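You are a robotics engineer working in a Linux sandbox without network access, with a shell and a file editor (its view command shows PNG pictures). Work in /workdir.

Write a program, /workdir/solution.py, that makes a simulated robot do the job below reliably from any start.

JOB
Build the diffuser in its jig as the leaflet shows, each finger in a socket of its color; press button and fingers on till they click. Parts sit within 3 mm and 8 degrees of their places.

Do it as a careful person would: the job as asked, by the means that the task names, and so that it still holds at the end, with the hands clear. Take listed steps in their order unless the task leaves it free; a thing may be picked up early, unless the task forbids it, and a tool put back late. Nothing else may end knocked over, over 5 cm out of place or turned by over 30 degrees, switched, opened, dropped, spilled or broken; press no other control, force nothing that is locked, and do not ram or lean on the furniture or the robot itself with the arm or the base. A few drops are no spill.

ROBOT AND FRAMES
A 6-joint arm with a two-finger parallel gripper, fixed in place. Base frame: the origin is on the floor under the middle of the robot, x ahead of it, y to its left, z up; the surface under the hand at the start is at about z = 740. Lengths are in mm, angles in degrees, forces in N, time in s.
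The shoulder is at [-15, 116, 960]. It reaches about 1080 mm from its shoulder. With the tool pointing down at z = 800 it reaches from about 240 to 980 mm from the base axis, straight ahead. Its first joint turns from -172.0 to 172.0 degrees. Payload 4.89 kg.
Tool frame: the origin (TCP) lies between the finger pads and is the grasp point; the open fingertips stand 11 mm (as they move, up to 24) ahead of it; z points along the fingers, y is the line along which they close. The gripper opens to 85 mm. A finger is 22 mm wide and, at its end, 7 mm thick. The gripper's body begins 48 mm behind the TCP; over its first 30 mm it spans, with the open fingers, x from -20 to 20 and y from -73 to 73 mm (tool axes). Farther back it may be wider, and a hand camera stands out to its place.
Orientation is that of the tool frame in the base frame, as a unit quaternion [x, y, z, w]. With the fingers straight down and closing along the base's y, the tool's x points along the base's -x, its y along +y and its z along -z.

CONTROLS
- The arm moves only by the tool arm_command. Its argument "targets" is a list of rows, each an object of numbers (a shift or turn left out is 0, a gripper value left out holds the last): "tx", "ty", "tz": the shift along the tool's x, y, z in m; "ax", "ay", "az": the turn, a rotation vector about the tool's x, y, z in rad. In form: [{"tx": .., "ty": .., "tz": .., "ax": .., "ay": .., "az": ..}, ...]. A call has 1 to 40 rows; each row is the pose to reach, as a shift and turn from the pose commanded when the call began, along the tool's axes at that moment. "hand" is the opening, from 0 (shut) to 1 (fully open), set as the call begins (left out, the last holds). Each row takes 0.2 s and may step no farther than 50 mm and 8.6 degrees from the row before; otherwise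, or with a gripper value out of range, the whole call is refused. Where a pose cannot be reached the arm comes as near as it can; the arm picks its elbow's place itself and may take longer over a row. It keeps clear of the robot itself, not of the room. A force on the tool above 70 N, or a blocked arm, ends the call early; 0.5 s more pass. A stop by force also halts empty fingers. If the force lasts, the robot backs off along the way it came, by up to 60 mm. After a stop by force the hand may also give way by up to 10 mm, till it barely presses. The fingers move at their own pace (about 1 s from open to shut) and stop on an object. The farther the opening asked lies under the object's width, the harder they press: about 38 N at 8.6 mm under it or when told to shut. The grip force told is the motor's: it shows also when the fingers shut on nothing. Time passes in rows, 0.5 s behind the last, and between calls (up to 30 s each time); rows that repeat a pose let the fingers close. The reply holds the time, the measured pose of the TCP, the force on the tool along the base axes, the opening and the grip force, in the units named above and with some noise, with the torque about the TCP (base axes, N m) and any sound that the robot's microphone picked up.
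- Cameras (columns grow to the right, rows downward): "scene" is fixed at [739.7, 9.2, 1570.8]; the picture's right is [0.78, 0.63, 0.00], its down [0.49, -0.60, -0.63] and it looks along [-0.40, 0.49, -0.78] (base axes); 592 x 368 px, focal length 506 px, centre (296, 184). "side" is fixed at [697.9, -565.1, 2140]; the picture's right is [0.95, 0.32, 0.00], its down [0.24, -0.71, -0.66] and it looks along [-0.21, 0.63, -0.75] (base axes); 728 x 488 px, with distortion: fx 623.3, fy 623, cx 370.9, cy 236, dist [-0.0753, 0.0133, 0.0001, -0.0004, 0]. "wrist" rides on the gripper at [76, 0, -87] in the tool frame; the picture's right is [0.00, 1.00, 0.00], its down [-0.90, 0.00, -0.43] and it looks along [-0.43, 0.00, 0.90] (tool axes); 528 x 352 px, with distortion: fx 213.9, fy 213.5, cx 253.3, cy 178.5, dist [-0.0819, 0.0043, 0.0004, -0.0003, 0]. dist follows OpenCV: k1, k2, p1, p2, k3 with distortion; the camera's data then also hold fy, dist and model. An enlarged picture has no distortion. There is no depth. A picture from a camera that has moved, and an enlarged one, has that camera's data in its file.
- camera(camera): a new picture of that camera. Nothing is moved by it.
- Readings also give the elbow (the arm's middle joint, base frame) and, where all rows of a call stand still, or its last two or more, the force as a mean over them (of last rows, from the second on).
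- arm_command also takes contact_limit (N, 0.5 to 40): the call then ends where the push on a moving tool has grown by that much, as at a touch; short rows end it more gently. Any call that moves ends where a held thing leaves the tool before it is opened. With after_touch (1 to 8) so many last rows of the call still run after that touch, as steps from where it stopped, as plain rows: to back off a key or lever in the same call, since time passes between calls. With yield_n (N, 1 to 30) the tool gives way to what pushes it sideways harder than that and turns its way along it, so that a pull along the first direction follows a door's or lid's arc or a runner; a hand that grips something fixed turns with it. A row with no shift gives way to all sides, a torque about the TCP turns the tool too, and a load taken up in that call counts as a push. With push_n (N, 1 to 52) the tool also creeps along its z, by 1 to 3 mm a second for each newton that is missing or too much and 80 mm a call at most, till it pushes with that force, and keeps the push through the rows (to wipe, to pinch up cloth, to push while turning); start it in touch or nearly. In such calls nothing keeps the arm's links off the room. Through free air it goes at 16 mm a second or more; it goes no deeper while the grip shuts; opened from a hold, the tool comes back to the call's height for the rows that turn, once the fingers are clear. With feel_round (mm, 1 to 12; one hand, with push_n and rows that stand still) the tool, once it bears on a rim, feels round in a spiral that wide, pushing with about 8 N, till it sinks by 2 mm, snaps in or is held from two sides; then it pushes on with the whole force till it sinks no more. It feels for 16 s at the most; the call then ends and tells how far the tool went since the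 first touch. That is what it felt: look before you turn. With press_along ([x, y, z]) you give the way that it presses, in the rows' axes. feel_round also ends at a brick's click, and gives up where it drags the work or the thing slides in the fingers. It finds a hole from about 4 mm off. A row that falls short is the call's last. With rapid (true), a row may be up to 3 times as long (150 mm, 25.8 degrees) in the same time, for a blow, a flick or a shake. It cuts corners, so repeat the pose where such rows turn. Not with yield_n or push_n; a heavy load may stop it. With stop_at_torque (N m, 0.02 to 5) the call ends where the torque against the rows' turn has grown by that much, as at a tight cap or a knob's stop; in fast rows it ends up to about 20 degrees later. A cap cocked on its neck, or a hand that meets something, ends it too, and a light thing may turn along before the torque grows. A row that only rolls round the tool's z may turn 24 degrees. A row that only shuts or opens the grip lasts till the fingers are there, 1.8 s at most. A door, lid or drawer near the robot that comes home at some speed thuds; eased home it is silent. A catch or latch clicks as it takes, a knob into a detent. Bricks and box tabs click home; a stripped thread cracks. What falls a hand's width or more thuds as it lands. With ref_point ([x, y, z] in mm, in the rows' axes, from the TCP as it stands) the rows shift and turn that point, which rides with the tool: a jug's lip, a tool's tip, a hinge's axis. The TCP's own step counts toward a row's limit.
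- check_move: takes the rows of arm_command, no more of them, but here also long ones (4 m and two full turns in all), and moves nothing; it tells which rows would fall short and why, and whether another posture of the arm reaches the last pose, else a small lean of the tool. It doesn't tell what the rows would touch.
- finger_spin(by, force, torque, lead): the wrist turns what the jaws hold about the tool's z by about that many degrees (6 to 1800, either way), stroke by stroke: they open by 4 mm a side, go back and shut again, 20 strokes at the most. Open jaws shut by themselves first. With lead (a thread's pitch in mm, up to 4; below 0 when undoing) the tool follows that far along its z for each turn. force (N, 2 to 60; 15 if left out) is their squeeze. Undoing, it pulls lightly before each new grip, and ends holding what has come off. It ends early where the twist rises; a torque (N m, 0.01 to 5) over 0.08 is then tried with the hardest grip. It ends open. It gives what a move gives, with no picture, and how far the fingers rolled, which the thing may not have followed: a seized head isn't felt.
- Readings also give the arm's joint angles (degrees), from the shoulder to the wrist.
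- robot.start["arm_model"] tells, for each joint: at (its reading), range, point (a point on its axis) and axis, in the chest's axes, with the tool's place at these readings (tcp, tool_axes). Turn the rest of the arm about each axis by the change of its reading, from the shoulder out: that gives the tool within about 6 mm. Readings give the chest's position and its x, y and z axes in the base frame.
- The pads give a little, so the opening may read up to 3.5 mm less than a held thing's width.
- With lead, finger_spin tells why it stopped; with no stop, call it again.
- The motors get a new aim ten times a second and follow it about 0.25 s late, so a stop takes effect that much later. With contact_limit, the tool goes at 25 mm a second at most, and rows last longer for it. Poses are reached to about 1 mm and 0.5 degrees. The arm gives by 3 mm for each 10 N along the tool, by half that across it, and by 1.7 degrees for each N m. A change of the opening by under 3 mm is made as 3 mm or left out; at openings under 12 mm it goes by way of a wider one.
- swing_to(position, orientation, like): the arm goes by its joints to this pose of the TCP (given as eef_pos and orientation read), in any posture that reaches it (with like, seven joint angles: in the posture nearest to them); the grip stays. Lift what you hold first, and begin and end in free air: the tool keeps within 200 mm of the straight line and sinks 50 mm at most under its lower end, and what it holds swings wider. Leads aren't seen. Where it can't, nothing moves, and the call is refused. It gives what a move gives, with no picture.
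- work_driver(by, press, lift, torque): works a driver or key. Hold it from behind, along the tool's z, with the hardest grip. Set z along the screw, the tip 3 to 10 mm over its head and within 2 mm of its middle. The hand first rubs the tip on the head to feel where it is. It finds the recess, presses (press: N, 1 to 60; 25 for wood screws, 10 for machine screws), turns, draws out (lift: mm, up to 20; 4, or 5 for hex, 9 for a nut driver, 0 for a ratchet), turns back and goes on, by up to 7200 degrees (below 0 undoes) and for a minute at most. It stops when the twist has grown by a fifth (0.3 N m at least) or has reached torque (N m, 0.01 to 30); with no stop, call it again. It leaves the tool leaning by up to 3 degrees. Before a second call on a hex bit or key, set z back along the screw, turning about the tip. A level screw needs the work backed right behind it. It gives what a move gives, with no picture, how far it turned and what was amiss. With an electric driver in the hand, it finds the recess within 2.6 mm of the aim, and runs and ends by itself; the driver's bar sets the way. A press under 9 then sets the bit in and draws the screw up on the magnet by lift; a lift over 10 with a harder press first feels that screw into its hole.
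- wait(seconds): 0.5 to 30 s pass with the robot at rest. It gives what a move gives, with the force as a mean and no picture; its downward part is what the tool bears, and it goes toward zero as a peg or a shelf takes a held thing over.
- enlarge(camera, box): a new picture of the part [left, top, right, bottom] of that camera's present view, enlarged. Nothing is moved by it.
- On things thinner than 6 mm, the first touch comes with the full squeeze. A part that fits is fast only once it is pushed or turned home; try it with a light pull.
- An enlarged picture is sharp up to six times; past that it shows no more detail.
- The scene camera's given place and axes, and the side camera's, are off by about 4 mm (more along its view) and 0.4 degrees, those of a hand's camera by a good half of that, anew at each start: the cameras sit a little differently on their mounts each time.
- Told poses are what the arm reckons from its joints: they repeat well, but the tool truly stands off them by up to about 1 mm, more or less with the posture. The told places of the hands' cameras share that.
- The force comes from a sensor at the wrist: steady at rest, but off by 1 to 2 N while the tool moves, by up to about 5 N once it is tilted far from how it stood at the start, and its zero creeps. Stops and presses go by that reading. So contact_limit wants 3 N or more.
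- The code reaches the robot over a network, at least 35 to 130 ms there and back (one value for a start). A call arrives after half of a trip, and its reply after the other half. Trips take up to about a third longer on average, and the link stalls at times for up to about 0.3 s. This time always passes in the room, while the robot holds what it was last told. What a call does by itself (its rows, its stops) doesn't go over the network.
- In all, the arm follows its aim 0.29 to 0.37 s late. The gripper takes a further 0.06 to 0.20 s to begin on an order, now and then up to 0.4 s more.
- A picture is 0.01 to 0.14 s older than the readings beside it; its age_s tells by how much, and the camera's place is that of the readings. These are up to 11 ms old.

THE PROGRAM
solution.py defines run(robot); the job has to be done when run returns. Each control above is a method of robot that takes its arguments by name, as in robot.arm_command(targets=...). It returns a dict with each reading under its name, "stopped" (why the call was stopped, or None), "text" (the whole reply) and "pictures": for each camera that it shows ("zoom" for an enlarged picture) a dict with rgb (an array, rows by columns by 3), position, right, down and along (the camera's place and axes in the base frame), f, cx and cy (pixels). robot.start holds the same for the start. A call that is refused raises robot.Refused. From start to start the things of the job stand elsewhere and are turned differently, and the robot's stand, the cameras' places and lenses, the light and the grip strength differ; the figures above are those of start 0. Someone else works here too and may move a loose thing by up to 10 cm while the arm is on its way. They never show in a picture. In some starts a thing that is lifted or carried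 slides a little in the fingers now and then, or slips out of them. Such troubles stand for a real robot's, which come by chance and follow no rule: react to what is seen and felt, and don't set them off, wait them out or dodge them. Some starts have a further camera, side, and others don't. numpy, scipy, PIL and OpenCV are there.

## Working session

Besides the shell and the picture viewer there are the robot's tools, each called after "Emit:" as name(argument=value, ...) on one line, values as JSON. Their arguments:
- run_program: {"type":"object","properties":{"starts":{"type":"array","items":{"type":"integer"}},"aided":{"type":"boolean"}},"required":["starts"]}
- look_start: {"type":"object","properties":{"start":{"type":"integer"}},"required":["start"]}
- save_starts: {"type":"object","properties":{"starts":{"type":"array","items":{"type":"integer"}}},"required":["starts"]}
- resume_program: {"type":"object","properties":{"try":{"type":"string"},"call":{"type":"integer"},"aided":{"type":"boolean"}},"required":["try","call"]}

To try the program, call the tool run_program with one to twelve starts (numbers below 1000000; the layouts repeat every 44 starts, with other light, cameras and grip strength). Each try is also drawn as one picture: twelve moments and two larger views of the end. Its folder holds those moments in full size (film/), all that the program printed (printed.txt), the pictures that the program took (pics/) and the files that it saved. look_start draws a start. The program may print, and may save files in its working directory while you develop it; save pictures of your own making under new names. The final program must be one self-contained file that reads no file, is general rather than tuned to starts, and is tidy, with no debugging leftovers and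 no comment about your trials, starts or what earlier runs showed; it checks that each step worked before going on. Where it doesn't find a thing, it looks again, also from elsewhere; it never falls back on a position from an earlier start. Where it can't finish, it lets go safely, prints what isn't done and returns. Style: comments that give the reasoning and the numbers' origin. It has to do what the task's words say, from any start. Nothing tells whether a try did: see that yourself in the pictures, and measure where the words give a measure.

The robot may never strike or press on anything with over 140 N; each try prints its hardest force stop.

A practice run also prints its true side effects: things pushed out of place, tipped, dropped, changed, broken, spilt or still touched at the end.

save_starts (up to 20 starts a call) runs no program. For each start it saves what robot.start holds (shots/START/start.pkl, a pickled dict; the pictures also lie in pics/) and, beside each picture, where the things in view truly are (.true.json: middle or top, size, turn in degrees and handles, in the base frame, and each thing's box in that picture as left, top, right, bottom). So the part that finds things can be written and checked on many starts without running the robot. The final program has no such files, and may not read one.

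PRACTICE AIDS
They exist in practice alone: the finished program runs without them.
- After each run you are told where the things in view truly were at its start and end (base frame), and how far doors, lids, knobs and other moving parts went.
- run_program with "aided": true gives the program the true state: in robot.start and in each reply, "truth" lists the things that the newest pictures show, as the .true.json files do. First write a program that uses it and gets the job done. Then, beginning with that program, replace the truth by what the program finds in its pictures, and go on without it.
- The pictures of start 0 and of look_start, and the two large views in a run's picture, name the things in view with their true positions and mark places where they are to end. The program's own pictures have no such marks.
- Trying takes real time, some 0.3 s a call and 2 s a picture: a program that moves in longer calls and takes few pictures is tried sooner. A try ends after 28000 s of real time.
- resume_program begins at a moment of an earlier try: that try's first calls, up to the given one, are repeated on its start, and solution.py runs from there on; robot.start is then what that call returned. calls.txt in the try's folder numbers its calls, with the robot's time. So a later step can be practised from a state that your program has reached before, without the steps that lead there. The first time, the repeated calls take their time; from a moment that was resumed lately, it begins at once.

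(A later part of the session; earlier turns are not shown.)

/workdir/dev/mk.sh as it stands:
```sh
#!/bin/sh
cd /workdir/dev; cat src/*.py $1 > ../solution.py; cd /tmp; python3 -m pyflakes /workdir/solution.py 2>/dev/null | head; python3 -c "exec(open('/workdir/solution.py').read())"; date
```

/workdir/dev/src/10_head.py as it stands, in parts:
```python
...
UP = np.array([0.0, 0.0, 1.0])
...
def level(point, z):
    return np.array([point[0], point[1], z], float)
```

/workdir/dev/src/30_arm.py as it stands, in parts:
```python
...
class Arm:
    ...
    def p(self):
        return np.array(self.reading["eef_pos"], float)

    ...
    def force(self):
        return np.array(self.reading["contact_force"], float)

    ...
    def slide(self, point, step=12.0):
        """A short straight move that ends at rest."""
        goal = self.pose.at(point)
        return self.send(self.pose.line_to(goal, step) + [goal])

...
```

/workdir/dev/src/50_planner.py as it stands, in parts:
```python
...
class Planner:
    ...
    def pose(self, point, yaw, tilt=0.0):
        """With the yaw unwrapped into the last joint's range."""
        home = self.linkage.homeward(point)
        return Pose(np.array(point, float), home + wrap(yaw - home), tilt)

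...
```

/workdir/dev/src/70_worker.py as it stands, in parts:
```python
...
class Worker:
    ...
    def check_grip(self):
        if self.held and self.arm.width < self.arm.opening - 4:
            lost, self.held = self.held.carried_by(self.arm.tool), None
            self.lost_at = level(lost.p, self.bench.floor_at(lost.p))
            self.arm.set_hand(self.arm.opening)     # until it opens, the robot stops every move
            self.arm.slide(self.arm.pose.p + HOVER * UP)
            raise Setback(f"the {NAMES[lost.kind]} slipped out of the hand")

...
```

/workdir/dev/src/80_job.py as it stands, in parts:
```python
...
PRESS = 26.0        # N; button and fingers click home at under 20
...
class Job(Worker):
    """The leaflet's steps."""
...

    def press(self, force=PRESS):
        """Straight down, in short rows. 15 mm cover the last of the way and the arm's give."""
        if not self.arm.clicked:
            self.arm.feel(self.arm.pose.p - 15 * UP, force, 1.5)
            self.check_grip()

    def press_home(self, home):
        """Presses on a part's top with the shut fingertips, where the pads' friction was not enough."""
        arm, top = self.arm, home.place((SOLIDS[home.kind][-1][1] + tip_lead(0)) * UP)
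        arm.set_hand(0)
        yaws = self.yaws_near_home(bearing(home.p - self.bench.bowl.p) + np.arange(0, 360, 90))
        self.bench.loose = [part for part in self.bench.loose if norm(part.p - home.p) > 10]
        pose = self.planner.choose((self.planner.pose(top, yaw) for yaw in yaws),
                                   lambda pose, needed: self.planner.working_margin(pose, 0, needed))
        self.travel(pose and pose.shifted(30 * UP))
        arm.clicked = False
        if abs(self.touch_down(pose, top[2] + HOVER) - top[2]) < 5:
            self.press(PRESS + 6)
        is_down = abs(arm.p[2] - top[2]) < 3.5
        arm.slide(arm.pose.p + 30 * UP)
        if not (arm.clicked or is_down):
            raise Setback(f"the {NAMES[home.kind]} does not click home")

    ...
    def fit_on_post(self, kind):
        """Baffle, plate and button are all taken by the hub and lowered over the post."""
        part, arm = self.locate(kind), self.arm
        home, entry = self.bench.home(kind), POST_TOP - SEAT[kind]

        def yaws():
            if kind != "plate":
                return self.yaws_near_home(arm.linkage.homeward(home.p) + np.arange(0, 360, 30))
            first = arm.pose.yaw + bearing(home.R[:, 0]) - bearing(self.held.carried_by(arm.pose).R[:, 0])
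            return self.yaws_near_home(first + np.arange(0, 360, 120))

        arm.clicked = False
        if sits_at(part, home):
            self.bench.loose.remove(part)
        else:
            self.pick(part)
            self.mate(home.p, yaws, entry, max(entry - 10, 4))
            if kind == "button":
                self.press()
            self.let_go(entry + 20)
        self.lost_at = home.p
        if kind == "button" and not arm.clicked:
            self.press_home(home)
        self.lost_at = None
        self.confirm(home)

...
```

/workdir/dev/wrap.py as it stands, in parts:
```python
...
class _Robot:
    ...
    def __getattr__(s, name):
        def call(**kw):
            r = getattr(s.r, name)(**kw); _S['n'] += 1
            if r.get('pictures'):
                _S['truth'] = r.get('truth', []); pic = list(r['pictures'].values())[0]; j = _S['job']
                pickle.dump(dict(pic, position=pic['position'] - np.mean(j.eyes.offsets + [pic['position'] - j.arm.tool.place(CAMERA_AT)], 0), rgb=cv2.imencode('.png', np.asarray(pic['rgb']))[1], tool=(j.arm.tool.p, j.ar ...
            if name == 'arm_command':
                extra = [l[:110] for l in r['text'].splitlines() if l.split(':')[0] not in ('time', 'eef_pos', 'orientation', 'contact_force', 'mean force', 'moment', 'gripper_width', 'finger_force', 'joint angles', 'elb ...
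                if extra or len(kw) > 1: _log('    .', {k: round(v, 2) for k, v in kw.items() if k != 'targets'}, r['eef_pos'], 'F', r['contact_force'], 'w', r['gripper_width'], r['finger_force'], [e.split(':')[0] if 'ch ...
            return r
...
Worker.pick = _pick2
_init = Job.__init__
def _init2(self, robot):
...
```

Emit:
run_program(starts=[2,3,4,6], aided=true)

```text
start 2: the program ran to its end; ended at 631 s after 367 calls; force stops 0; side effects: none; picture: runs/014_start2/film.png
truly, at the start (base frame, mm): air baffle middle [248.0, 675.0, 752.0], turned 59.0 degrees; face plate middle [371.0, 813.0, 751.0], turned -47.0 degrees; center button middle [580.0, 728.0, 749.0], turned -169.0 degrees; long finger middle [631.0, 687.0, 747.0], turned 65.0 degrees; long finger middle [371.0, 511.0, 747.0], turned -165.0 degrees; long finger middle [306.0, 545.0, 747.0], turned -82.0 degrees; short finger middle [395.0, 412.0, 747.0], turned -139.0 degrees; short finger middle [352.0, 617.0, 747.0], turned -2.0 degrees; short finger middle [512.0, 824.0, 747.0], turned 40.0 degrees; red gift box lid flap middle [450.0, 363.0, 741.0], turned to -0.0 degrees (shut 90.0, open 0.0); red gift box left lid wing middle [432.0, 229.0, 741.0], turned to 0.0 degrees (shut 90.0, open 0.0); red gift box lid middle [510.0, 303.0, 741.0], turned to -0.0 degrees (shut 90.0, open 0.0); red gift box right lid wing middle [584.0, 382.0, 741.0], turned to 0.0 degrees (shut 90.0, open 0.0); red gift box left back ear middle [491.0, 153.0, 741.0], turned to 0.0 degrees (shut 90.0, open 0.0); red gift box back wall middle [574.0, 239.0, 741.0], turned to -0.0 degrees (shut 90.0, open 0.0)
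truly, at the end (base frame, mm): air baffle middle [456.0, 697.0, 809.0], turned 46.0 degrees; face plate middle [457.0, 696.0, 830.0], turned -45.0 degrees; center button middle [457.0, 696.0, 850.0], turned -162.0 degrees; long finger middle [446.0, 735.0, 842.0], turned 87.0 degrees; long finger middle [428.0, 668.0, 842.0], turned -57.0 degrees; long finger middle [495.0, 686.0, 842.0], turned -1.0 degrees; short finger middle [467.0, 657.0, 836.0], turned 97.0 degrees; short finger middle [418.0, 706.0, 836.0], turned 23.0 degrees; short finger middle [485.0, 724.0, 836.0], turned 64.0 degrees; diffuser bowl middle [457.0, 696.0, 796.0], turned -44.0 degrees; red gift box lid flap middle [450.0, 363.0, 741.0], turned to -0.0 degrees (shut 90.0, open 0.0); lamp lens middle [179.0, 793.0, 753.0], turned -45.0 degrees; medium roller middle [229.0, 844.0, 771.0], turned -45.0 degrees; red gift box lid middle [510.0, 303.0, 741.0], turned to -0.0 degrees (shut 90.0, open 0.0); red gift box right lid wing middle [584.0, 382.0, 741.0], turned to 0.0 degrees (shut 90.0, open 0.0); red gift box left lid wing middle [432.0, 229.0, 741.0], turned to 0.0 degrees (shut 90.0, open 0.0)
truly, parts that move: red gift box lid flap turns from 90 (shut) to 0 (open) degrees: -0 at the start, -0 to -0 on the way, -0 at the end; red gift box left lid wing turns from 90 (shut) to 0 (open) degrees: 0 at the start, 0 to 0 on the way, 0 at the end; red gift box lid turns from 90 (shut) to 0 (open) degrees: -0 at the start, -0 to -0 on the way, -0 at the end; red gift box right lid wing turns from 90 (shut) to 0 (open) degrees: 0 at the start, 0 to 0 on the way, 0 at the end; red gift box left back ear turns from 90 (shut) to 0 (open) degrees: 0 at the start, 0 to 0 on the way, 0 at the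 end; red gift box back wall turns from 90 (shut) to 0 (open) degrees: -0 at the start, -0 to -0 on the way, -0 at the end; red gift box right back ear turns from 90 (shut) to 0 (open) degrees: 0 at the start, 0 to 0 on the way, 0 at the end

start 3: the program ran to its end; ended at 653 s after 397 calls; force stops 0; side effects: none; picture: runs/014_start3/film.png
truly, at the start (base frame, mm): air baffle middle [216.0, 449.0, 752.0], turned -164.0 degrees; face plate middle [358.0, 697.0, 751.0], turned -139.0 degrees; center button middle [317.0, 474.0, 749.0], turned 8.0 degrees; long finger middle [540.0, 330.0, 747.0], turned 176.0 degrees; long finger middle [394.0, 470.0, 747.0], turned 150.0 degrees; long finger middle [412.0, 362.0, 747.0], turned -175.0 degrees; short finger middle [480.0, 354.0, 747.0], turned -42.0 degrees; short finger middle [326.0, 602.0, 747.0], turned -46.0 degrees; short finger middle [323.0, 549.0, 747.0], turned 108.0 degrees; diffuser bowl middle [456.0, 555.0, 796.0], turned -45.0 degrees; medium roller middle [229.0, 703.0, 771.0], turned -45.0 degrees; lamp lens middle [179.0, 652.0, 753.0], turned -45.0 degrees; large roller middle [280.0, 753.0, 771.0], turned -45.0 degrees; small roller middle [186.0, 746.0, 771.0], turned -45.0 degrees; heat dial middle [135.0, 695.0, 748.0], turned -5.0 degrees; large roller middle [237.0, 797.0, 771.0], turned -45.0 degrees
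truly, at the end (base frame, mm): air baffle middle [457.0, 555.0, 809.0], turned 175.0 degrees; face plate middle [457.0, 555.0, 830.0], turned -164.0 degrees; center button middle [457.0, 555.0, 850.0], turned 4.0 degrees; long finger middle [429.0, 527.0, 842.0], turned -75.0 degrees; long finger middle [446.0, 594.0, 842.0], turned 67.0 degrees; long finger middle [496.0, 545.0, 842.0], turned -32.0 degrees; short finger middle [418.0, 565.0, 836.0], turned 38.0 degrees; short finger middle [468.0, 517.0, 836.0], turned 142.0 degrees; short finger middle [485.0, 584.0, 836.0], turned -81.0 degrees; diffuser bowl middle [457.0, 555.0, 796.0], turned -42.0 degrees; red gift box lid flap middle [450.0, 222.0, 741.0], turned to -0.0 degrees (shut 90.0, open 0.0); lamp lens middle [179.0, 652.0, 753.0], turned -45.0 degrees; medium roller middle [229.0, 703.0, 771.0], turned -45.0 degrees; red gift box lid middle [510.0, 162.0, 741.0], turned to -0.0 degrees (shut 90.0, open 0.0); red gift box right lid wing middle [584.0, 240.0, 741.0], turned to 0.0 degrees (shut 90.0, open 0.0); red gift box left lid wing middle [432.0, 87.0, 741.0], turned to 0.0 degrees (shut 90.0, open 0.0)
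truly, parts that move: red gift box right lid wing turns from 90 (shut) to 0 (open) degrees: 0 at the start, 0 to 0 on the way, 0 at the end; red gift box lid flap turns from 90 (shut) to 0 (open) degrees: -0 at the start, -0 to -0 on the way, -0 at the end; red gift box right back ear turns from 90 (shut) to 0 (open) degrees: 0 at the start, 0 to 0 on the way, 0 at the end; red gift box lid turns from 90 (shut) to 0 (open) degrees: -0 at the start, -0 to -0 on the way, -0 at the end; red gift box back wall turns from 90 (shut) to 0 (open) degrees: -0 at the start, -0 to -0 on the way, -0 at the end; red gift box left lid wing turns from 90 (shut) to 0 (open) degrees: 0 at the start, 0 to 0 on the way, 0 at the end
36 trying again: the air baffle is no longer where it was
65 trying again: the face plate slipped out of the hand

start 4: the program ran to its end; ended at 584 s after 357 calls; force stops 1, the hardest at 70 N; side effects: none; picture: runs/014_start4/film.png
truly, at the start (base frame, mm): air baffle middle [400.0, 658.0, 752.0], turned -54.0 degrees; face plate middle [474.0, 777.0, 751.0], turned -47.0 degrees; center button middle [341.0, 533.0, 749.0], turned 83.0 degrees; long finger middle [476.0, 439.0, 747.0], turned -135.0 degrees; long finger middle [510.0, 383.0, 747.0], turned -74.0 degrees; long finger middle [340.0, 614.0, 747.0], turned -77.0 degrees; short finger middle [672.0, 571.0, 747.0], turned 133.0 degrees; short finger middle [661.0, 637.0, 747.0], turned 94.0 degrees; short finger middle [353.0, 472.0, 747.0], turned -112.0 degrees
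truly, at the end (base frame, mm): air baffle middle [527.0, 626.0, 809.0], turned -46.0 degrees; face plate middle [527.0, 626.0, 830.0], turned -43.0 degrees; center button middle [527.0, 626.0, 850.0], turned 77.0 degrees; long finger middle [515.0, 665.0, 842.0], turned 42.0 degrees; long finger middle [500.0, 597.0, 842.0], turned 25.0 degrees; long finger middle [566.0, 617.0, 842.0], turned 35.0 degrees; short finger middle [554.0, 656.0, 836.0], turned 36.0 degrees; short finger middle [488.0, 635.0, 836.0], turned -20.0 degrees; short finger middle [539.0, 588.0, 836.0], turned 110.0 degrees; diffuser bowl middle [527.0, 626.0, 796.0], turned -42.0 degrees; red gift box lid flap middle [520.0, 293.0, 741.0], turned to -0.0 degrees (shut 90.0, open 0.0); lamp lens middle [249.0, 722.0, 753.0], turned -45.0 degrees; medium roller middle [300.0, 773.0, 771.0], turned -45.0 degrees; red gift box lid middle [581.0, 232.0, 741.0], turned to -0.0 degrees (shut 90.0, open 0.0); red gift box right lid wing middle [655.0, 311.0, 741.0], turned to 0.0 degrees (shut 90.0, open 0.0); heat dial middle [205.0, 766.0, 748.0], turned -5.0 degrees
truly, parts that move: red gift box right lid wing turns from 90 (shut) to 0 (open) degrees: 0 at the start, 0 to 0 on the way, 0 at the end; red gift box lid flap turns from 90 (shut) to 0 (open) degrees: -0 at the start, -0 to -0 on the way, -0 at the end; red gift box lid turns from 90 (shut) to 0 (open) degrees: -0 at the start, -0 to -0 on the way, -0 at the end; red gift box right back ear turns from 90 (shut) to 0 (open) degrees: 0 at the start, 0 to 0 on the way, 0 at the end; red gift box back wall turns from 90 (shut) to 0 (open) degrees: -0 at the start, -0 to -0 on the way, -0 at the end; red gift box left lid wing turns from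 90 (shut) to 0 (open) degrees: 0 at the start, 0 to 0 on the way, 0 at the end
203 trying again: the short finger is no longer where it was

start 6: the program ran to its end; ended at 579 s after 355 calls; force stops 0; side effects: none; picture: runs/014_start6/film.png
truly, at the start (base frame, mm): air baffle middle [295.0, 468.0, 752.0], turned 71.0 degrees; face plate middle [318.0, 784.0, 751.0], turned -38.0 degrees; center button middle [354.0, 500.0, 749.0], turned 52.0 degrees; long finger middle [256.0, 694.0, 747.0], turned 162.0 degrees; long finger middle [447.0, 729.0, 747.0], turned -87.0 degrees; long finger middle [254.0, 611.0, 747.0], turned -108.0 degrees; short finger middle [232.0, 499.0, 747.0], turned 78.0 degrees; short finger middle [557.0, 589.0, 747.0], turned -152.0 degrees; short finger middle [257.0, 389.0, 747.0], turned -152.0 degrees; diffuser bowl middle [385.0, 626.0, 796.0], turned -45.0 degrees; red gift box lid flap middle [379.0, 293.0, 741.0], turned to -0.0 degrees (shut 90.0, open 0.0); medium roller middle [159.0, 773.0, 771.0], turned -45.0 degrees; lamp lens middle [108.0, 722.0, 753.0], turned -45.0 degrees
truly, at the end (base frame, mm): air baffle middle [385.0, 626.0, 809.0], turned 77.0 degrees; face plate middle [385.0, 625.0, 830.0], turned -41.0 degrees; center button middle [386.0, 626.0, 850.0], turned 61.0 degrees; long finger middle [425.0, 618.0, 842.0], turned -23.0 degrees; long finger middle [373.0, 663.0, 842.0], turned 176.0 degrees; long finger middle [359.0, 595.0, 842.0], turned 77.0 degrees; short finger middle [412.0, 655.0, 836.0], turned -98.0 degrees; short finger middle [398.0, 588.0, 836.0], turned 93.0 degrees; short finger middle [346.0, 633.0, 836.0], turned 157.0 degrees; diffuser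 bowl middle [386.0, 626.0, 796.0], turned -38.0 degrees; red gift box lid flap middle [379.0, 293.0, 741.0], turned to -0.0 degrees (shut 90.0, open 0.0); lamp lens middle [108.0, 722.0, 753.0], turned -45.0 degrees; medium roller middle [159.0, 773.0, 771.0], turned -45.0 degrees; red gift box lid middle [439.0, 232.0, 741.0], turned to -0.0 degrees (shut 90.0, open 0.0); red gift box right lid wing middle [514.0, 311.0, 741.0], turned to 0.0 degrees (shut 90.0, open 0.0); red gift box left lid wing middle [361.0, 158.0, 741.0], turned to 0.0 degrees (shut 90.0, open 0.0)
truly, parts that move: red gift box lid flap turns from 90 (shut) to 0 (open) degrees: -0 at the start, -0 to -0 on the way, -0 at the end; red gift box right lid wing turns from 90 (shut) to 0 (open) degrees: 0 at the start, 0 to 0 on the way, 0 at the end; red gift box lid turns from 90 (shut) to 0 (open) degrees: -0 at the start, -0 to -0 on the way, -0 at the end; red gift box right back ear turns from 90 (shut) to 0 (open) degrees: 0 at the start, 0 to 0 on the way, 0 at the end; red gift box back wall turns from 90 (shut) to 0 (open) degrees: -0 at the start, -0 to -0 on the way, -0 at the end; red gift box left lid wing turns from 90 (shut) to 0 (open) degrees: 0 at the start, 0 to 0 on the way, 0 at the end; red gift box left back ear turns from 90 (shut) to 0 (open) degrees: 0 at the start, 0 to 0 on the way, 0 at the end
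93 trying again: the long finger slipped out of the hand
```

```bash
cd /workdir/dev; grep -n -i "force" ../runs/014_start4/log.txt | cut -c1-260; n=$(grep -i "force" ../runs/014_start4/log.txt | head -1 | cut -c2-4); ./lg 014_start4 $((n-12)) $((n+10)) 200; echo; grep -h ratios ../runs/014_*/log.txt | cut -c1-700
```

```text
118:[119  190.1]     . {'contact_limit': 26.0} [498.4, 596.8, 851.3] F [0.1, 0.6, 1.9] w 13.9 32.3 ['heard: snap', 'stops so far: 1, the hardest at 70 N', 'stopped in row 10: the force on the tool passed its limit at 70 N (the readings are from after the stop)
[108 172.2] track <pink [545.3 465.64 751.49] ax[-0. -0. 1.] x0 m1.00> d [-0.4 -0.3 -0. ] dax [-0. -0.] true-own [-0.3 0.4 0.7] tilt 0 yaw 14.0
[109 172.2] . {'contact_limit': 5.0} [546.8, 466.3, 778.3] F [0.0, 0.1, 0.3] w 24.9 0.0 []
[111 176.0] . {'hand': 0.0} [545.7, 465.7, 778.2] F [0.2, 0.2, 0.1] w 13.9 31.4 []
[112 179.5] plug_in
[114 182.8] track <bowl [527.4 625.21 739.76] ax[-0. -0. 1.] x-45 m1.00> d [ 0.1 -0.1 -0. ] dax [-0. 0.] true-own [-0.4 0.8 0.2] tilt 0 yaw -45.0
[114 182.8] track <plate [527.37 625.44 818.88] ax[0. 0. 1.] x-135 m1.00> d [ 0.1 0.1 -0.3] dax [-0. -0.] true-own [-0.4 0.6 0.1] tilt 0 yaw -45.0
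[114 182.8] loose [('teal', 142, 64), ('teal', 87, 103), ('pink', -125, -140), ('teal', -14, -231), ('pink', 96, -168)]
[116 185.5] track <pink [498.86 596.98 865.52] ax[0.04 0.03 1. ] x44 m0.85> d [-0.2 -0.1 -0.3] dax [ 0.05 -0. ] true-own [-1.4 -0.5 0.7] tilt 0 yaw 23.0
[116 185.5] track <pink [498.88 596.96 865.5 ] ax[0.04 0.03 1. ] x44 m0.85> d [-0.2 -0.2 -0.3] dax [ 0.05 -0. ] true-own [-1.4 -0.4 0.7] tilt 0 yaw 23.0
[116 185.5] touch_down P([497.78 596.44 853.84] 224 -3.1) 869.8431799487925
[118 187.3] . {'contact_limit': 5.0} [498.1, 596.3, 855.1] F [0.0, 0.2, 0.9] w 13.9 30.8 ['stopped in row 11']
[119 190.1] . {'contact_limit': 26.0} [498.4, 596.8, 851.3] F [0.1, 0.6, 1.9] w 13.9 32.3 ['heard: snap', 'stops so far: 1, the hardest at 70 N', 'stopped in row 10: the force on the tool passed its l
[119 193.1] true_up
[119 193.1] let_go 45
[120 193.1] . {'hand': 0.25} [498.2, 596.8, 851.5] F [-0.6, 0.0, 3.0] w 20.3 0.7 ['stops so far: 1, the hardest at 70 N']
[121 194.6] . {} [498.4, 596.9, 895.3] F [0.0, 0.2, -0.8] w 20.3 0.1 ['stops so far: 1, the hardest at 70 N']
[122 196.3] . {} [561.7, 658.6, 931.6] F [-0.6, 0.3, 0.0] w 20.3 0.0 ['stops so far: 1, the hardest at 70 N']
[123 198.7] track <bowl [527.57 625.49 739.8 ] ax[-0. -0. 1.] x-45 m1.00> d [-0.1 0.3 0. ] dax [-0. -0.] true-own [-0.5 0.6 0.2] tilt 0 yaw -44.0
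[123 198.7] track <plate [527.69 625.57 819.11] ax[0. 0. 1.] x-135 m1.00> d [-0.3 0.1 0.2] dax [0. 0.] true-own [-0.7 0.4 -0.1] tilt 0 yaw -45.0
[123 198.7] loose [('teal', 142, 64), ('teal', 87, 103), ('pink', -125, -140), ('teal', -14, -231), ('pink', 96, -168)]
[123 198.7] mouth/ring 1.56 True true-own [-0.6 0.9 1.1] tilt 0 yaw 24.0
[123 198.7] PRINT long finger fitted
[123 198.7] fit_finger pink
[124 198.7] . {} [368.1, 642.2, 898.4] F [0.2, 0.3, -0.2] w 20.3 0.0 ['stops so far: 1, the hardest at 70 N']
[125 201.2] loose [('teal', 142, 64), ('teal', 87, 103), ('pink', 96, -168), ('pink', -125, -140), ('teal', -14, -232)]
[126 201.2] track <pink [336.81 627.48 747.48] ax[ 0.23 -0.97 -0.09] x100 m0.99> d [-0. -0.6 0.4] dax [0. 0.06] true-own [-0. -0.1 0.7] tilt 95 yaw -77.0
[126 201.2] track <pink [342.9 600.85 747.52] ax[-0.22 0.97 -0.09] x-80 m0.39> d [-0. -0.8 -0.1] dax [-0. 0.05] true-own [ 0.2 -0.3 0.7] tilt 95 yaw -77.0
[126 201.2] grip G(P([341.82 606.57 765.72] 283 -42.0) open 25 way [ 0. 0. 28.])
[126 201.2] pick <pink [336.81 627.48 747.48] ax[ 0.23 -0.97 -0.09] x100 m0.99>
[127 201.2] . {'hand': 0.29} [368.0, 642.2, 898.5] F [0.3, 0.3, -0.3] w 25.5 0.0 ['stops so far: 1, the hardest at 70 N']
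[128 202.7] . {} [342.4, 606.3, 792.1] F [1.1, -2.4, -1.3] w 25.5 0.1 ['stops so far: 1, the hardest at 70 N']
[129 206.6] track <pink [337.02 628.44 747.58] ax[ 0.23 -0.97 -0.09] x100 m0.99> d [-0. 0.4 -0.9] dax [ 0. -0.] true-own [-0.2 -1.1 0.6] tilt 95 yaw -77.0

[367  630.5] ratios [-0.04, -0.03, -0.02, -0.02, -0.02, -0.02, -0.01, -0.01, -0.01, -0.01, -0.01, -0.01, -0.01, -0.01, -0.01, -0.01, -0.0, -0.0, 0.0, -0.0, -0.0, -0.0, -0.0, -0.0, 0.0, 0.0, 0.01, 0.01, 0.01, 0.01, 0.01, 0.01, 0.02, 0.02, 0.02, 0.02, 0.02, 0.02, 0.03, 0.04, 0.05, 0.06, 0.76, 0.89, 0.9, 0.98, 0.99, 1.02, 1.06, 1.13, 1.69, 1.73, 1.79, 1.91]
[397  652.5] ratios [-0.03, -0.02, -0.02, -0.02, -0.01, -0.01, -0.01, -0.01, -0.01, -0.01, -0.01, -0.01, -0.01, -0.01, -0.01, -0.01, -0.01, -0.01, -0.0, -0.0, -0.0, 0.0, -0.0, -0.0, 0.0, -0.0, -0.0, -0.0, 0.0, 0.0, 0.0, 0.01, 0.01, 0.01, 0.01, 0.02, 0.02, 0.02, 0.02, 0.04, 0.04, 0.05, 0.75, 0.83, 0.86, 0.87, 0.87, 0.92, 0.97, 1.03, 1.52, 1.59, 1.66, 1.7]
[357  584.1] ratios [-0.02, -0.02, -0.02, -0.02, -0.01, -0.01, -0.01, -0.01, -0.01, -0.01, -0.01, -0.01, -0.01, -0.01, -0.01, -0.01, -0.01, 0.0, -0.0, 0.0, 0.0, 0.0, 0.0, 0.0, -0.0, -0.0, 0.0, 0.0, 0.0, 0.0, 0.01, 0.01, 0.01, 0.01, 0.01, 0.02, 0.02, 0.02, 0.02, 0.04, 0.05, 0.08, 0.72, 0.74, 0.86, 0.94, 0.94, 0.97, 1.04, 1.1, 1.56, 1.69, 1.73, 1.9]
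[355  578.9] ratios [-0.03, -0.03, -0.03, -0.02, -0.02, -0.02, -0.02, -0.01, -0.01, -0.01, -0.01, -0.01, -0.01, -0.01, -0.01, -0.01, -0.01, -0.01, -0.01, -0.01, -0.0, -0.0, 0.0, -0.0, 0.0, 0.0, 0.0, -0.0, -0.0, 0.0, 0.0, 0.0, -0.0, 0.0, 0.0, 0.0, 0.0, -0.0, -0.0, 0.01, 0.02, 0.02, 0.68, 0.8, 0.8, 0.82, 0.86, 0.87, 0.89, 1.26, 1.33, 1.58, 1.62, 1.82]
```

```bash
cd /workdir/dev; grep -E "track <(plate|bowl)|true_up|snap|plug_in|fit_on" ../runs/014_start6/log.txt | sed 's/  */ /g; s/ax\[[^]]*\]//; s/dax \[[^]]*\]//' | cut -c1-170; ./lg 014_start3 60 75 200
```

```text
[ 28 43.4] track <bowl [385.43 624.99 739.69]  x-45 m0.99> d [ 0.2 -0.1 0.1]  true-own [-0.4 1. 0.3] tilt 0 yaw -45.0
[ 28 43.4] fit_on_post baffle
[ 45 74.0] track <bowl [385.03 625.28 739.77]  x-45 m1.00> d [-0.5 -0.1 0.1]  true-own [-0. 0.8 0.2] tilt 0 yaw -45.0
[ 45 74.0] fit_on_post plate
[ 48 76.4] track <plate [317.77 783.74 739.69]  x-128 m1.00> d [-0.2 -0. 0.1]  true-own [0.2 0.3 0.3] tilt 0 yaw -38.0
[ 51 79.9] track <plate [317.7 783.76 739.83]  x-128 m1.00> d [ 0. -0.1 0.1]  true-own [0.3 0.3 0.2] tilt 0 yaw -38.0
[ 56 88.5] track <plate [385.14 625.36 882.34]  x-135 m1.00> d [ 0. -0.1 0.8]  true-own [-0.1 0.6 -0.3] tilt 0 yaw -45.0
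[ 56 88.5] track <plate [385.14 625.36 882.34]  x-135 m1.00> d [ 0. -0.1 0.8]  true-own [-0.1 0.6 -0.3] tilt 0 yaw -45.0
[ 62 100.5] track <bowl [385.28 625.31 739.85]  x-45 m1.00> d [0.2 0.2 0.1]  true-own [-0.2 0.7 0.2] tilt 0 yaw -45.0
[ 62 100.5] track <plate [384.78 625.31 819.36]  x-136 m1.00> d [ 0.2 -0.2 0.6]  true-own [ 0.2 0.7 -0.4] tilt 0 yaw -46.0
[ 62 100.5] track <plate [384.78 625.3 819.43]  x-136 m1.00> d [ 0.2 -0.2 0.7]  true-own [ 0.2 0.7 -0.4] tilt 0 yaw -46.0
[ 62 100.5] fit_on_post button
[ 77 121.3] . {'contact_limit': 26.0} [386.0, 626.3, 864.8] F [-2.7, -0.5, 20.4] w 22.0 21.8 ['heard: snap']
[ 81 130.7] track <bowl [385.19 625.55 739.96]  x-45 m1.00> d [-0.2 0.1 0.1]  true-own [-0.1 0.5 0. ] tilt 0 yaw -45.0
[ 81 130.7] track <plate [384.75 625.49 819.63]  x-136 m1.00> d [-0.1 -0.2 0.3]  true-own [ 0.2 0.5 -0.6] tilt 0 yaw -46.0
[120 189.8] plug_in
[122 192.8] track <bowl [385.23 625.64 739.98]  x-45 m0.99> d [-0. 0.1 0. ]  true-own [-0.2 0.4 0. ] tilt 0 yaw -45.0
[122 192.8] track <plate [384.85 625.56 819.41]  x-136 m1.00> d [-0.1 0. -0.2]  true-own [ 0.2 0.4 -0.4] tilt 0 yaw -46.0
[130 203.5] . {'contact_limit': 26.0} [355.8, 598.0, 850.2] F [-3.0, -3.8, 19.7] w 14.0 21.6 ['heard: snap']
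[130 206.2] true_up
[134 212.2] track <bowl [385.64 625.8 740.02]  x-45 m1.00> d [0.2 0.4 0. ]  true-own [ 0.4 0.3 -0. ] tilt 0 yaw -46.0
[134 212.2] track <plate [385.28 626.22 819.44]  x-137 m1.00> d [-0.8 -0.2 0. ]  true-own [-0.3 0.8 -0.4] tilt 0 yaw -47.0
[164 258.3] plug_in
[166 261.3] track <bowl [385.58 626.19 740.1 ]  x-45 m0.97> d [-0.3 0.2 0.1]  true-own [ 0.5 -0.1 -0.1] tilt 0 yaw -46.0
[166 261.3] track <plate [385.25 626.37 819.6 ]  x-137 m1.00> d [-0.1 -0.1 0.2]  true-own [-0.2 0.6 -0.6] tilt 0 yaw -47.0
[174 271.3] . {'contact_limit': 26.0} [424.0, 614.9, 850.1] F [-1.3, -0.9, 19.9] w 13.7 22.2 ['heard: snap']
[174 274.0] true_up
[178 280.0] track <bowl [384.59 625.83 740.13]  x-45 m0.98> d [-0.4 -1. 0. ]  true-own [ 0.5 0.2 -0.1] tilt 0 yaw -44.0
[178 280.0] track <plate [384.99 625.69 819.52]  x-136 m1.00> d [ 0.6 0.3 -0.1]  true-own [ 0. 0.3 -0.5] tilt 0 yaw -46.0
[218 351.4] plug_in
[220 355.0] track <bowl [384.94 625.37 740.13]  x-45 m0.99> d [ 0.6 -0.1 0. ]  true-own [ 0.1 0.7 -0.1] tilt 0 yaw -44.0
[220 355.0] track <plate [385. 625.54 819.45]  x-136 m1.00> d [ 0.1 0.1 -0.1]  true-own [ 0. 0.5 -0.4] tilt 0 yaw -46.0
[225 361.6] . {'contact_limit': 26.0} [375.9, 664.9, 851.1] F [1.0, 0.2, 0.7] w 14.0 21.8 ['heard: snap', 'stopped in row 10']
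[225 364.6] true_up
[230 371.3] track <bowl [386.47 625.19 740.13]  x-45 m0.97> d [ 1.2 1. -0. ]  true-own [-0.4 0.9 -0.1] tilt 0 yaw -41.0
[230 371.3] track <plate [386.52 625.08 819.36]  x-133 m1.00> d [-0.8 1.4 -0.1]  true-own [-0.5 -0.1 -0.4] tilt 0 yaw -43.0
[257 413.6] plug_in
[259 417.7] track <bowl [386.27 625.18 740.13]  x-45 m0.97> d [-0.1 -0.2 -0. ]  true-own [-0.2 0.9 -0.1] tilt 0 yaw -41.0
[259 417.7] track <plate [386.28 625.05 819.26]  x-133 m1.00> d [ 0.2 -0.2 -0.1]  true-own [-0.3 -0. -0.3] tilt 0 yaw -43.0
[264 424.9] . {'contact_limit': 26.0} [398.2, 587.5, 849.8] F [-2.4, -2.6, 21.4] w 13.7 21.4 ['heard: snap']
[264 427.6] true_up
[269 435.8] track <bowl [385.56 626.06 740.1 ]  x-45 m0.99> d [-1.1 0.1 -0. ]  true-own [-0.5 1. -0.1] tilt 0 yaw -41.0
[269 435.8] track <plate [385.7 626.06 819.04]  x-132 m1.00> d [-0.3 -1.1 -0.2]  true-own [ 0.3 -0.1 -0. ] tilt 0 yaw -42.0
[299 487.2] plug_in
[301 490.8] track <bowl [385.4 625.79 740.08]  x-45 m0.99> d [ 0.1 -0.3 -0. ]  true-own [-0.3 1.3 -0.1] tilt 0 yaw -41.0
[301 490.8] track <plate [385.86 625.62 819.19]  x-132 m1.00> d [0.2 0.4 0.2]  true-own [ 0.1 0.4 -0.2] tilt 0 yaw -42.0
[306 497.2] . {'contact_limit': 26.0} [412.9, 656.2, 849.7] F [-2.1, -5.3, 17.6] w 14.0 21.8 ['heard: snap']
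[306 499.9] true_up
[311 507.9] track <bowl [384.48 624.96 740.03]  x-45 m0.98> d [-0.1 -1.2 -0. ]  true-own [ 0.6 0.1 -0. ] tilt 0 yaw -39.0
[311 507.9] track <plate [384.82 624.58 818.95]  x-133 m1.00> d [ 1.5 -0.1 -0.2]  true-own [0.2 0.4 0.1] tilt 0 yaw -43.0
[340 551.3] plug_in
[342 554.1] track <bowl [384.48 625.39 740.01]  x-45 m0.99> d [-0.3 0.3 -0. ]  true-own [ 0.6 -0.3 -0. ] tilt 0 yaw -39.0
[342 554.1] track <plate [384.96 624.78 818.74]  x-133 m1.00> d [-0.2 -0. -0.2]  true-own [0. 0.2 0.3] tilt 0 yaw -43.0
[348 566.8] . {'contact_limit': 26.0} [345.3, 634.4, 851.0] F [0.7, 0.8, 0.4] w 13.7 21.8 ['heard: snap', 'stopped in row 10']
[348 569.7] true_up
[352 574.4] track <bowl [386.27 625.45 740.07]  x-45 m0.93> d [1.2 1.3 0.1]  true-own [-0.2 0.6 -0.1] tilt 0 yaw -38.0
[352 574.4] track <plate [385.62 625.08 818.93]  x-131 m1.00> d [-0.7 0.3 0.2]  true-own [-0.6 -0.1 0.1] tilt 0 yaw -41.0
[354 576.2] track <bowl [386.13 625.23 740.08]  x-45 m0.92> d [ 0.1 -0.3 0. ]  true-own [-0.1 0.8 -0.1] tilt 0 yaw -38.0
[354 576.2] track <plate [385.41 624.87 818.62]  x-132 m1.00> d [ 0.3 -0. -0.3]  true-own [-0.4 0.1 0.4] tilt 0 yaw -41.0
[ 60 87.6] track <plate [357.52 697.74 740.55] ax[-0. -0. 1.] x-108 m1.00> d [-0.2 0.1 0.2] dax [ 0. -0.] true-own [ 0.5 -0.7 -0.6] tilt 0 yaw -139.0
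[ 61 87.6] . {'contact_limit': 5.0} [357.3, 697.2, 775.4] F [-0.1, 0.4, 0.1] w 34.8 0.1 []
[ 62 89.6] . {'hand': 0.0} [357.3, 697.2, 775.4] F [0.0, -0.1, 0.2] w 23.1 25.5 []
[ 63 90.9] . {} [357.0, 697.8, 800.7] F [-0.1, 0.0, -0.9] w 0.0 16.6 ['stopped in row 5: the held thing left the tool; the commanded pose is now the measured one']
[ 64 92.5] . {'hand': 0.27} [357.0, 697.8, 800.7] F [-0.1, -0.1, -1.0] w 22.8 0.0 []
[ 65 95.3] PRINT trying again: the face plate slipped out of the hand
[ 65 95.3] fit_on_post plate
[ 65 95.3] search plate
[ 65 95.3] survey [357.17 698.18 740.3 ]
[ 67 97.5] loose [('pink', 219, -100), ('pink', 105, -168), ('pink', 17, -105), ('teal', 159, -126), ('button', -42, -155), ('plate', -171, 32), ('teal', -91, -98), ('teal', -125, -59)]
[ 69 100.0] loose [('pink', 219, -100), ('pink', 105, -168), ('pink', 17, -105), ('teal', 159, -126), ('button', -42, -155), ('teal', -91, -98), ('plate', -171, 32), ('teal', -124, -59)]
[ 70 100.0] track <plate [357. 698.81 740.39] ax[-0. -0. 1.] x-106 m1.00> d [-0.2 0. 0.1] dax [ 0. -0.] true-own [ 0. -0.8 -0.4] tilt 0 yaw -136.0
[ 70 100.0] grip G(P([356.99 698.81 775.15] 239 0.0) open 35 way [ 0. 0. 25.])
[ 70 100.0] pick <plate [357. 698.81 740.39] ax[-0. -0. 1.] x-106 m1.00>
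[ 71 100.0] . {'hand': 0.41} [376.7, 731.6, 900.4] F [-0.2, 0.2, -0.3] w 34.8 0.1 []
[ 73 103.5] track <plate [357.02 698.93 740.55] ax[-0. -0. 1.] x-106 m1.00> d [-0.1 -0. 0.2] dax [ 0. -0.] true-own [-0. -0.9 -0.5] tilt 0 yaw -136.0
[ 74 103.5] . {'contact_limit': 5.0} [356.7, 698.6, 774.9] F [-0.4, -0.1, 0.4] w 34.8 0.0 []
[ 75 105.5] . {'hand': 0.0} [356.7, 698.6, 774.9] F [-0.5, -0.1, 0.6] w 23.1 26.2 []
```

```bash
cd /workdir/dev; ./lg 014_start6 86 118 170 | grep -v "  \. {}" ; python3 - <<'EOF'
def sub(f,a,b,n=1):
    s=open(f).read(); assert s.count(a)>=1,(f,a); open(f,'w').write(s.replace(a,b,n))
s=open('src/80_job.py').read()
i=s.index('    def press(self'); j=s.index('    def press_home(')
s=s[:i]+'''    def press(self):
        """Presses on in steps of about 5 N till it clicks, and takes the load off again."""
        arm, start = self.arm, self.arm.pose.p
        for depth in np.arange(2.5, 23, 2.5):
            if arm.clicked or arm.force[2] > PRESS:
                break
            arm.slide(start - depth * UP, 1.3)
            self.check_grip()
        arm.slide(level(start, arm.p[2]), 3)

'''+s[j:]
s=s.replace("self.press(PRESS + 6)","self.press()")
open('src/80_job.py','w').write(s)
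sub('wrap.py',"if extra or len(kw) > 1: _log","extra = [e for e in extra if not e.startswith('stops so far')]\n                if extra or len(kw) > 1 or _S.get('all'): _log")
sub('wrap.py',"_init = Job.__init__","""_press = Job.press
def _press2(self):
    _S['all'] = 1
    try: _press(self)
    finally: _S['all'] = 0
Job.press = _press2
_init = Job.__init__""")
EOF
./mk.sh wrap.py
```

```text
[ 87 137.9] track <pink [265.25 703.99 747.59] ax[-0.67 -0.74 -0.09] x50 m0.98> d [-0. -0.2 -0.1] dax [-0. -0.] true-own [-0.1 0.2 0.6] tilt 95 yaw 162.0
[ 88 137.9] . {'contact_limit': 5.0} [251.2, 687.1, 765.4] F [-0.5, 0.8, 1.5] w 25.2 0.0 []
[ 90 141.1] . {'hand': 0.0} [250.9, 688.0, 765.4] F [-0.6, 0.8, 1.5] w 13.7 21.5 []
[ 91 142.4] . {} [251.2, 687.2, 793.1] F [0.2, 1.0, 1.0] w 0.0 16.7 ['stopped in row 5: the held thing left the tool; the commanded pose is now the measured one']
[ 92 144.2] . {'hand': 0.16} [251.2, 687.2, 793.1] F [0.0, 0.7, 1.1] w 14.0 0.0 []
[ 93 146.9] PRINT trying again: the long finger slipped out of the hand
[ 93 146.9] fit_finger pink
[ 93 146.9] search pink
[ 93 146.9] survey [265.45 703.15 739.55]
[ 95 149.6] loose [('teal', 148, 96), ('teal', 77, -258), ('teal', -20, -198), ('pink', -82, -102), ('pink', -139, -27), ('pink', -30, 118)]
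[ 97 152.2] loose [('teal', 148, 96), ('teal', 77, -258), ('teal', -20, -198), ('pink', -30, 118), ('pink', -82, -102), ('pink', -139, -33)]
[ 98 152.2] track <pink [258.79 624.01 747.53] ax[-0.31 -0.95 -0.09] x70 m0.99> d [-0. -0.8 0.5] dax [-0. 0.04] true-own [-0.6 0.1 0.7] tilt 95 yaw -108.0
[ 98 152.2] track <pink [250.02 598.44 747.58] ax[ 0.32 0.94 -0.09] x-110 m0.36> d [-0. 0.3 -0.1] dax [-0. 0.02] true-own [-0.4 -0.5 0.6] tilt 95 yaw -108.0
[ 98 152.2] grip G(P([252.16 603.55 765.77] 252 -42.0) open 25 way [ 0. 0. 28.])
[ 98 152.2] pick <pink [258.79 624.01 747.53] ax[-0.31 -0.95 -0.09] x70 m0.99>
[ 99 152.2] . {'hand': 0.29} [270.6, 646.8, 899.8] F [0.3, 0.5, 0.0] w 24.8 0.1 []
[101 156.9] track <pink [259. 624.64 747.6 ] ax[-0.31 -0.95 -0.09] x70 m0.99> d [-0. -0. -0.7] dax [ 0. -0.] true-own [-0.7 -0.6 0.6] tilt 95 yaw -108.0
[102 156.9] . {'contact_limit': 5.0} [252.1, 603.3, 765.9] F [-0.4, -0.4, 1.4] w 24.8 0.1 []
[103 159.0] . {'hand': 0.0} [252.1, 603.3, 765.8] F [-0.3, -0.1, 1.4] w 14.0 21.8 []
[104 162.1] stand_in_rack
[106 167.5] track <pink [437.51 430.92 790.99] ax[0. 0.01 1. ] x72 m1.00> d [0.4 0.3 0.9] dax [0.01 0. ] true-own [ 0.4 -0.1 -0.8] tilt 0 yaw 70.0
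[106 167.5] track <pink [437.5 430.94 791.02] ax[0. 0.01 1. ] x72 m1.00> d [0.4 0.3 0.9] dax [0.01 0. ] true-own [ 0.4 -0.1 -0.8] tilt 0 yaw 70.0
[106 167.5] touch_down P([444.51 449.88 771.64] 252 53.2) 787.6448544221734
[109 170.6] . {'contact_limit': 5.0} [444.6, 450.1, 775.5] F [1.4, 0.3, 0.4] w 14.0 21.3 ['stopped in row 9']
[109 173.0] let_go 45
[110 173.0] . {'hand': 0.25} [444.6, 450.1, 775.5] F [1.2, 0.5, -0.3] w 20.9 0.1 []
[113 179.2] loose [('teal', 148, 96), ('teal', 77, -258), ('teal', -20, -198), ('pink', -30, 118), ('pink', -139, -33), ('pink', 175, -100)]
[114 179.2] track <pink [438.63 431. 751.56] ax[0. 0. 1.] x0 m1.00> d [0.3 0.2 0. ] dax [0. 0.] true-own [ 0.4 -0. 0.6] tilt 0 yaw 69.0
[114 179.2] grip G(P([438.63 431. 778.64] 221 0.0) open 25 way [ 0. 0. 47.])
[114 179.2] pick <pink [438.63 431. 751.56] ax[0. 0. 1.] x0 m1.00>
[115 179.2] . {'hand': 0.29} [449.8, 467.2, 900.3] F [0.7, 0.4, -0.4] w 24.8 0.1 []
[117 183.4] track <pink [438.44 431. 751.56] ax[-0. 0. 1.] x0 m1.00> d [-0.2 -0. 0. ] dax [-0. -0.] true-own [0.6 0. 0.6] tilt 0 yaw 69.0
[118 183.4] . {'contact_limit': 5.0} [438.1, 431.0, 778.5] F [0.3, 0.1, 0.6] w 24.8 0.1 []
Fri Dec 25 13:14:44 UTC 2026
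```

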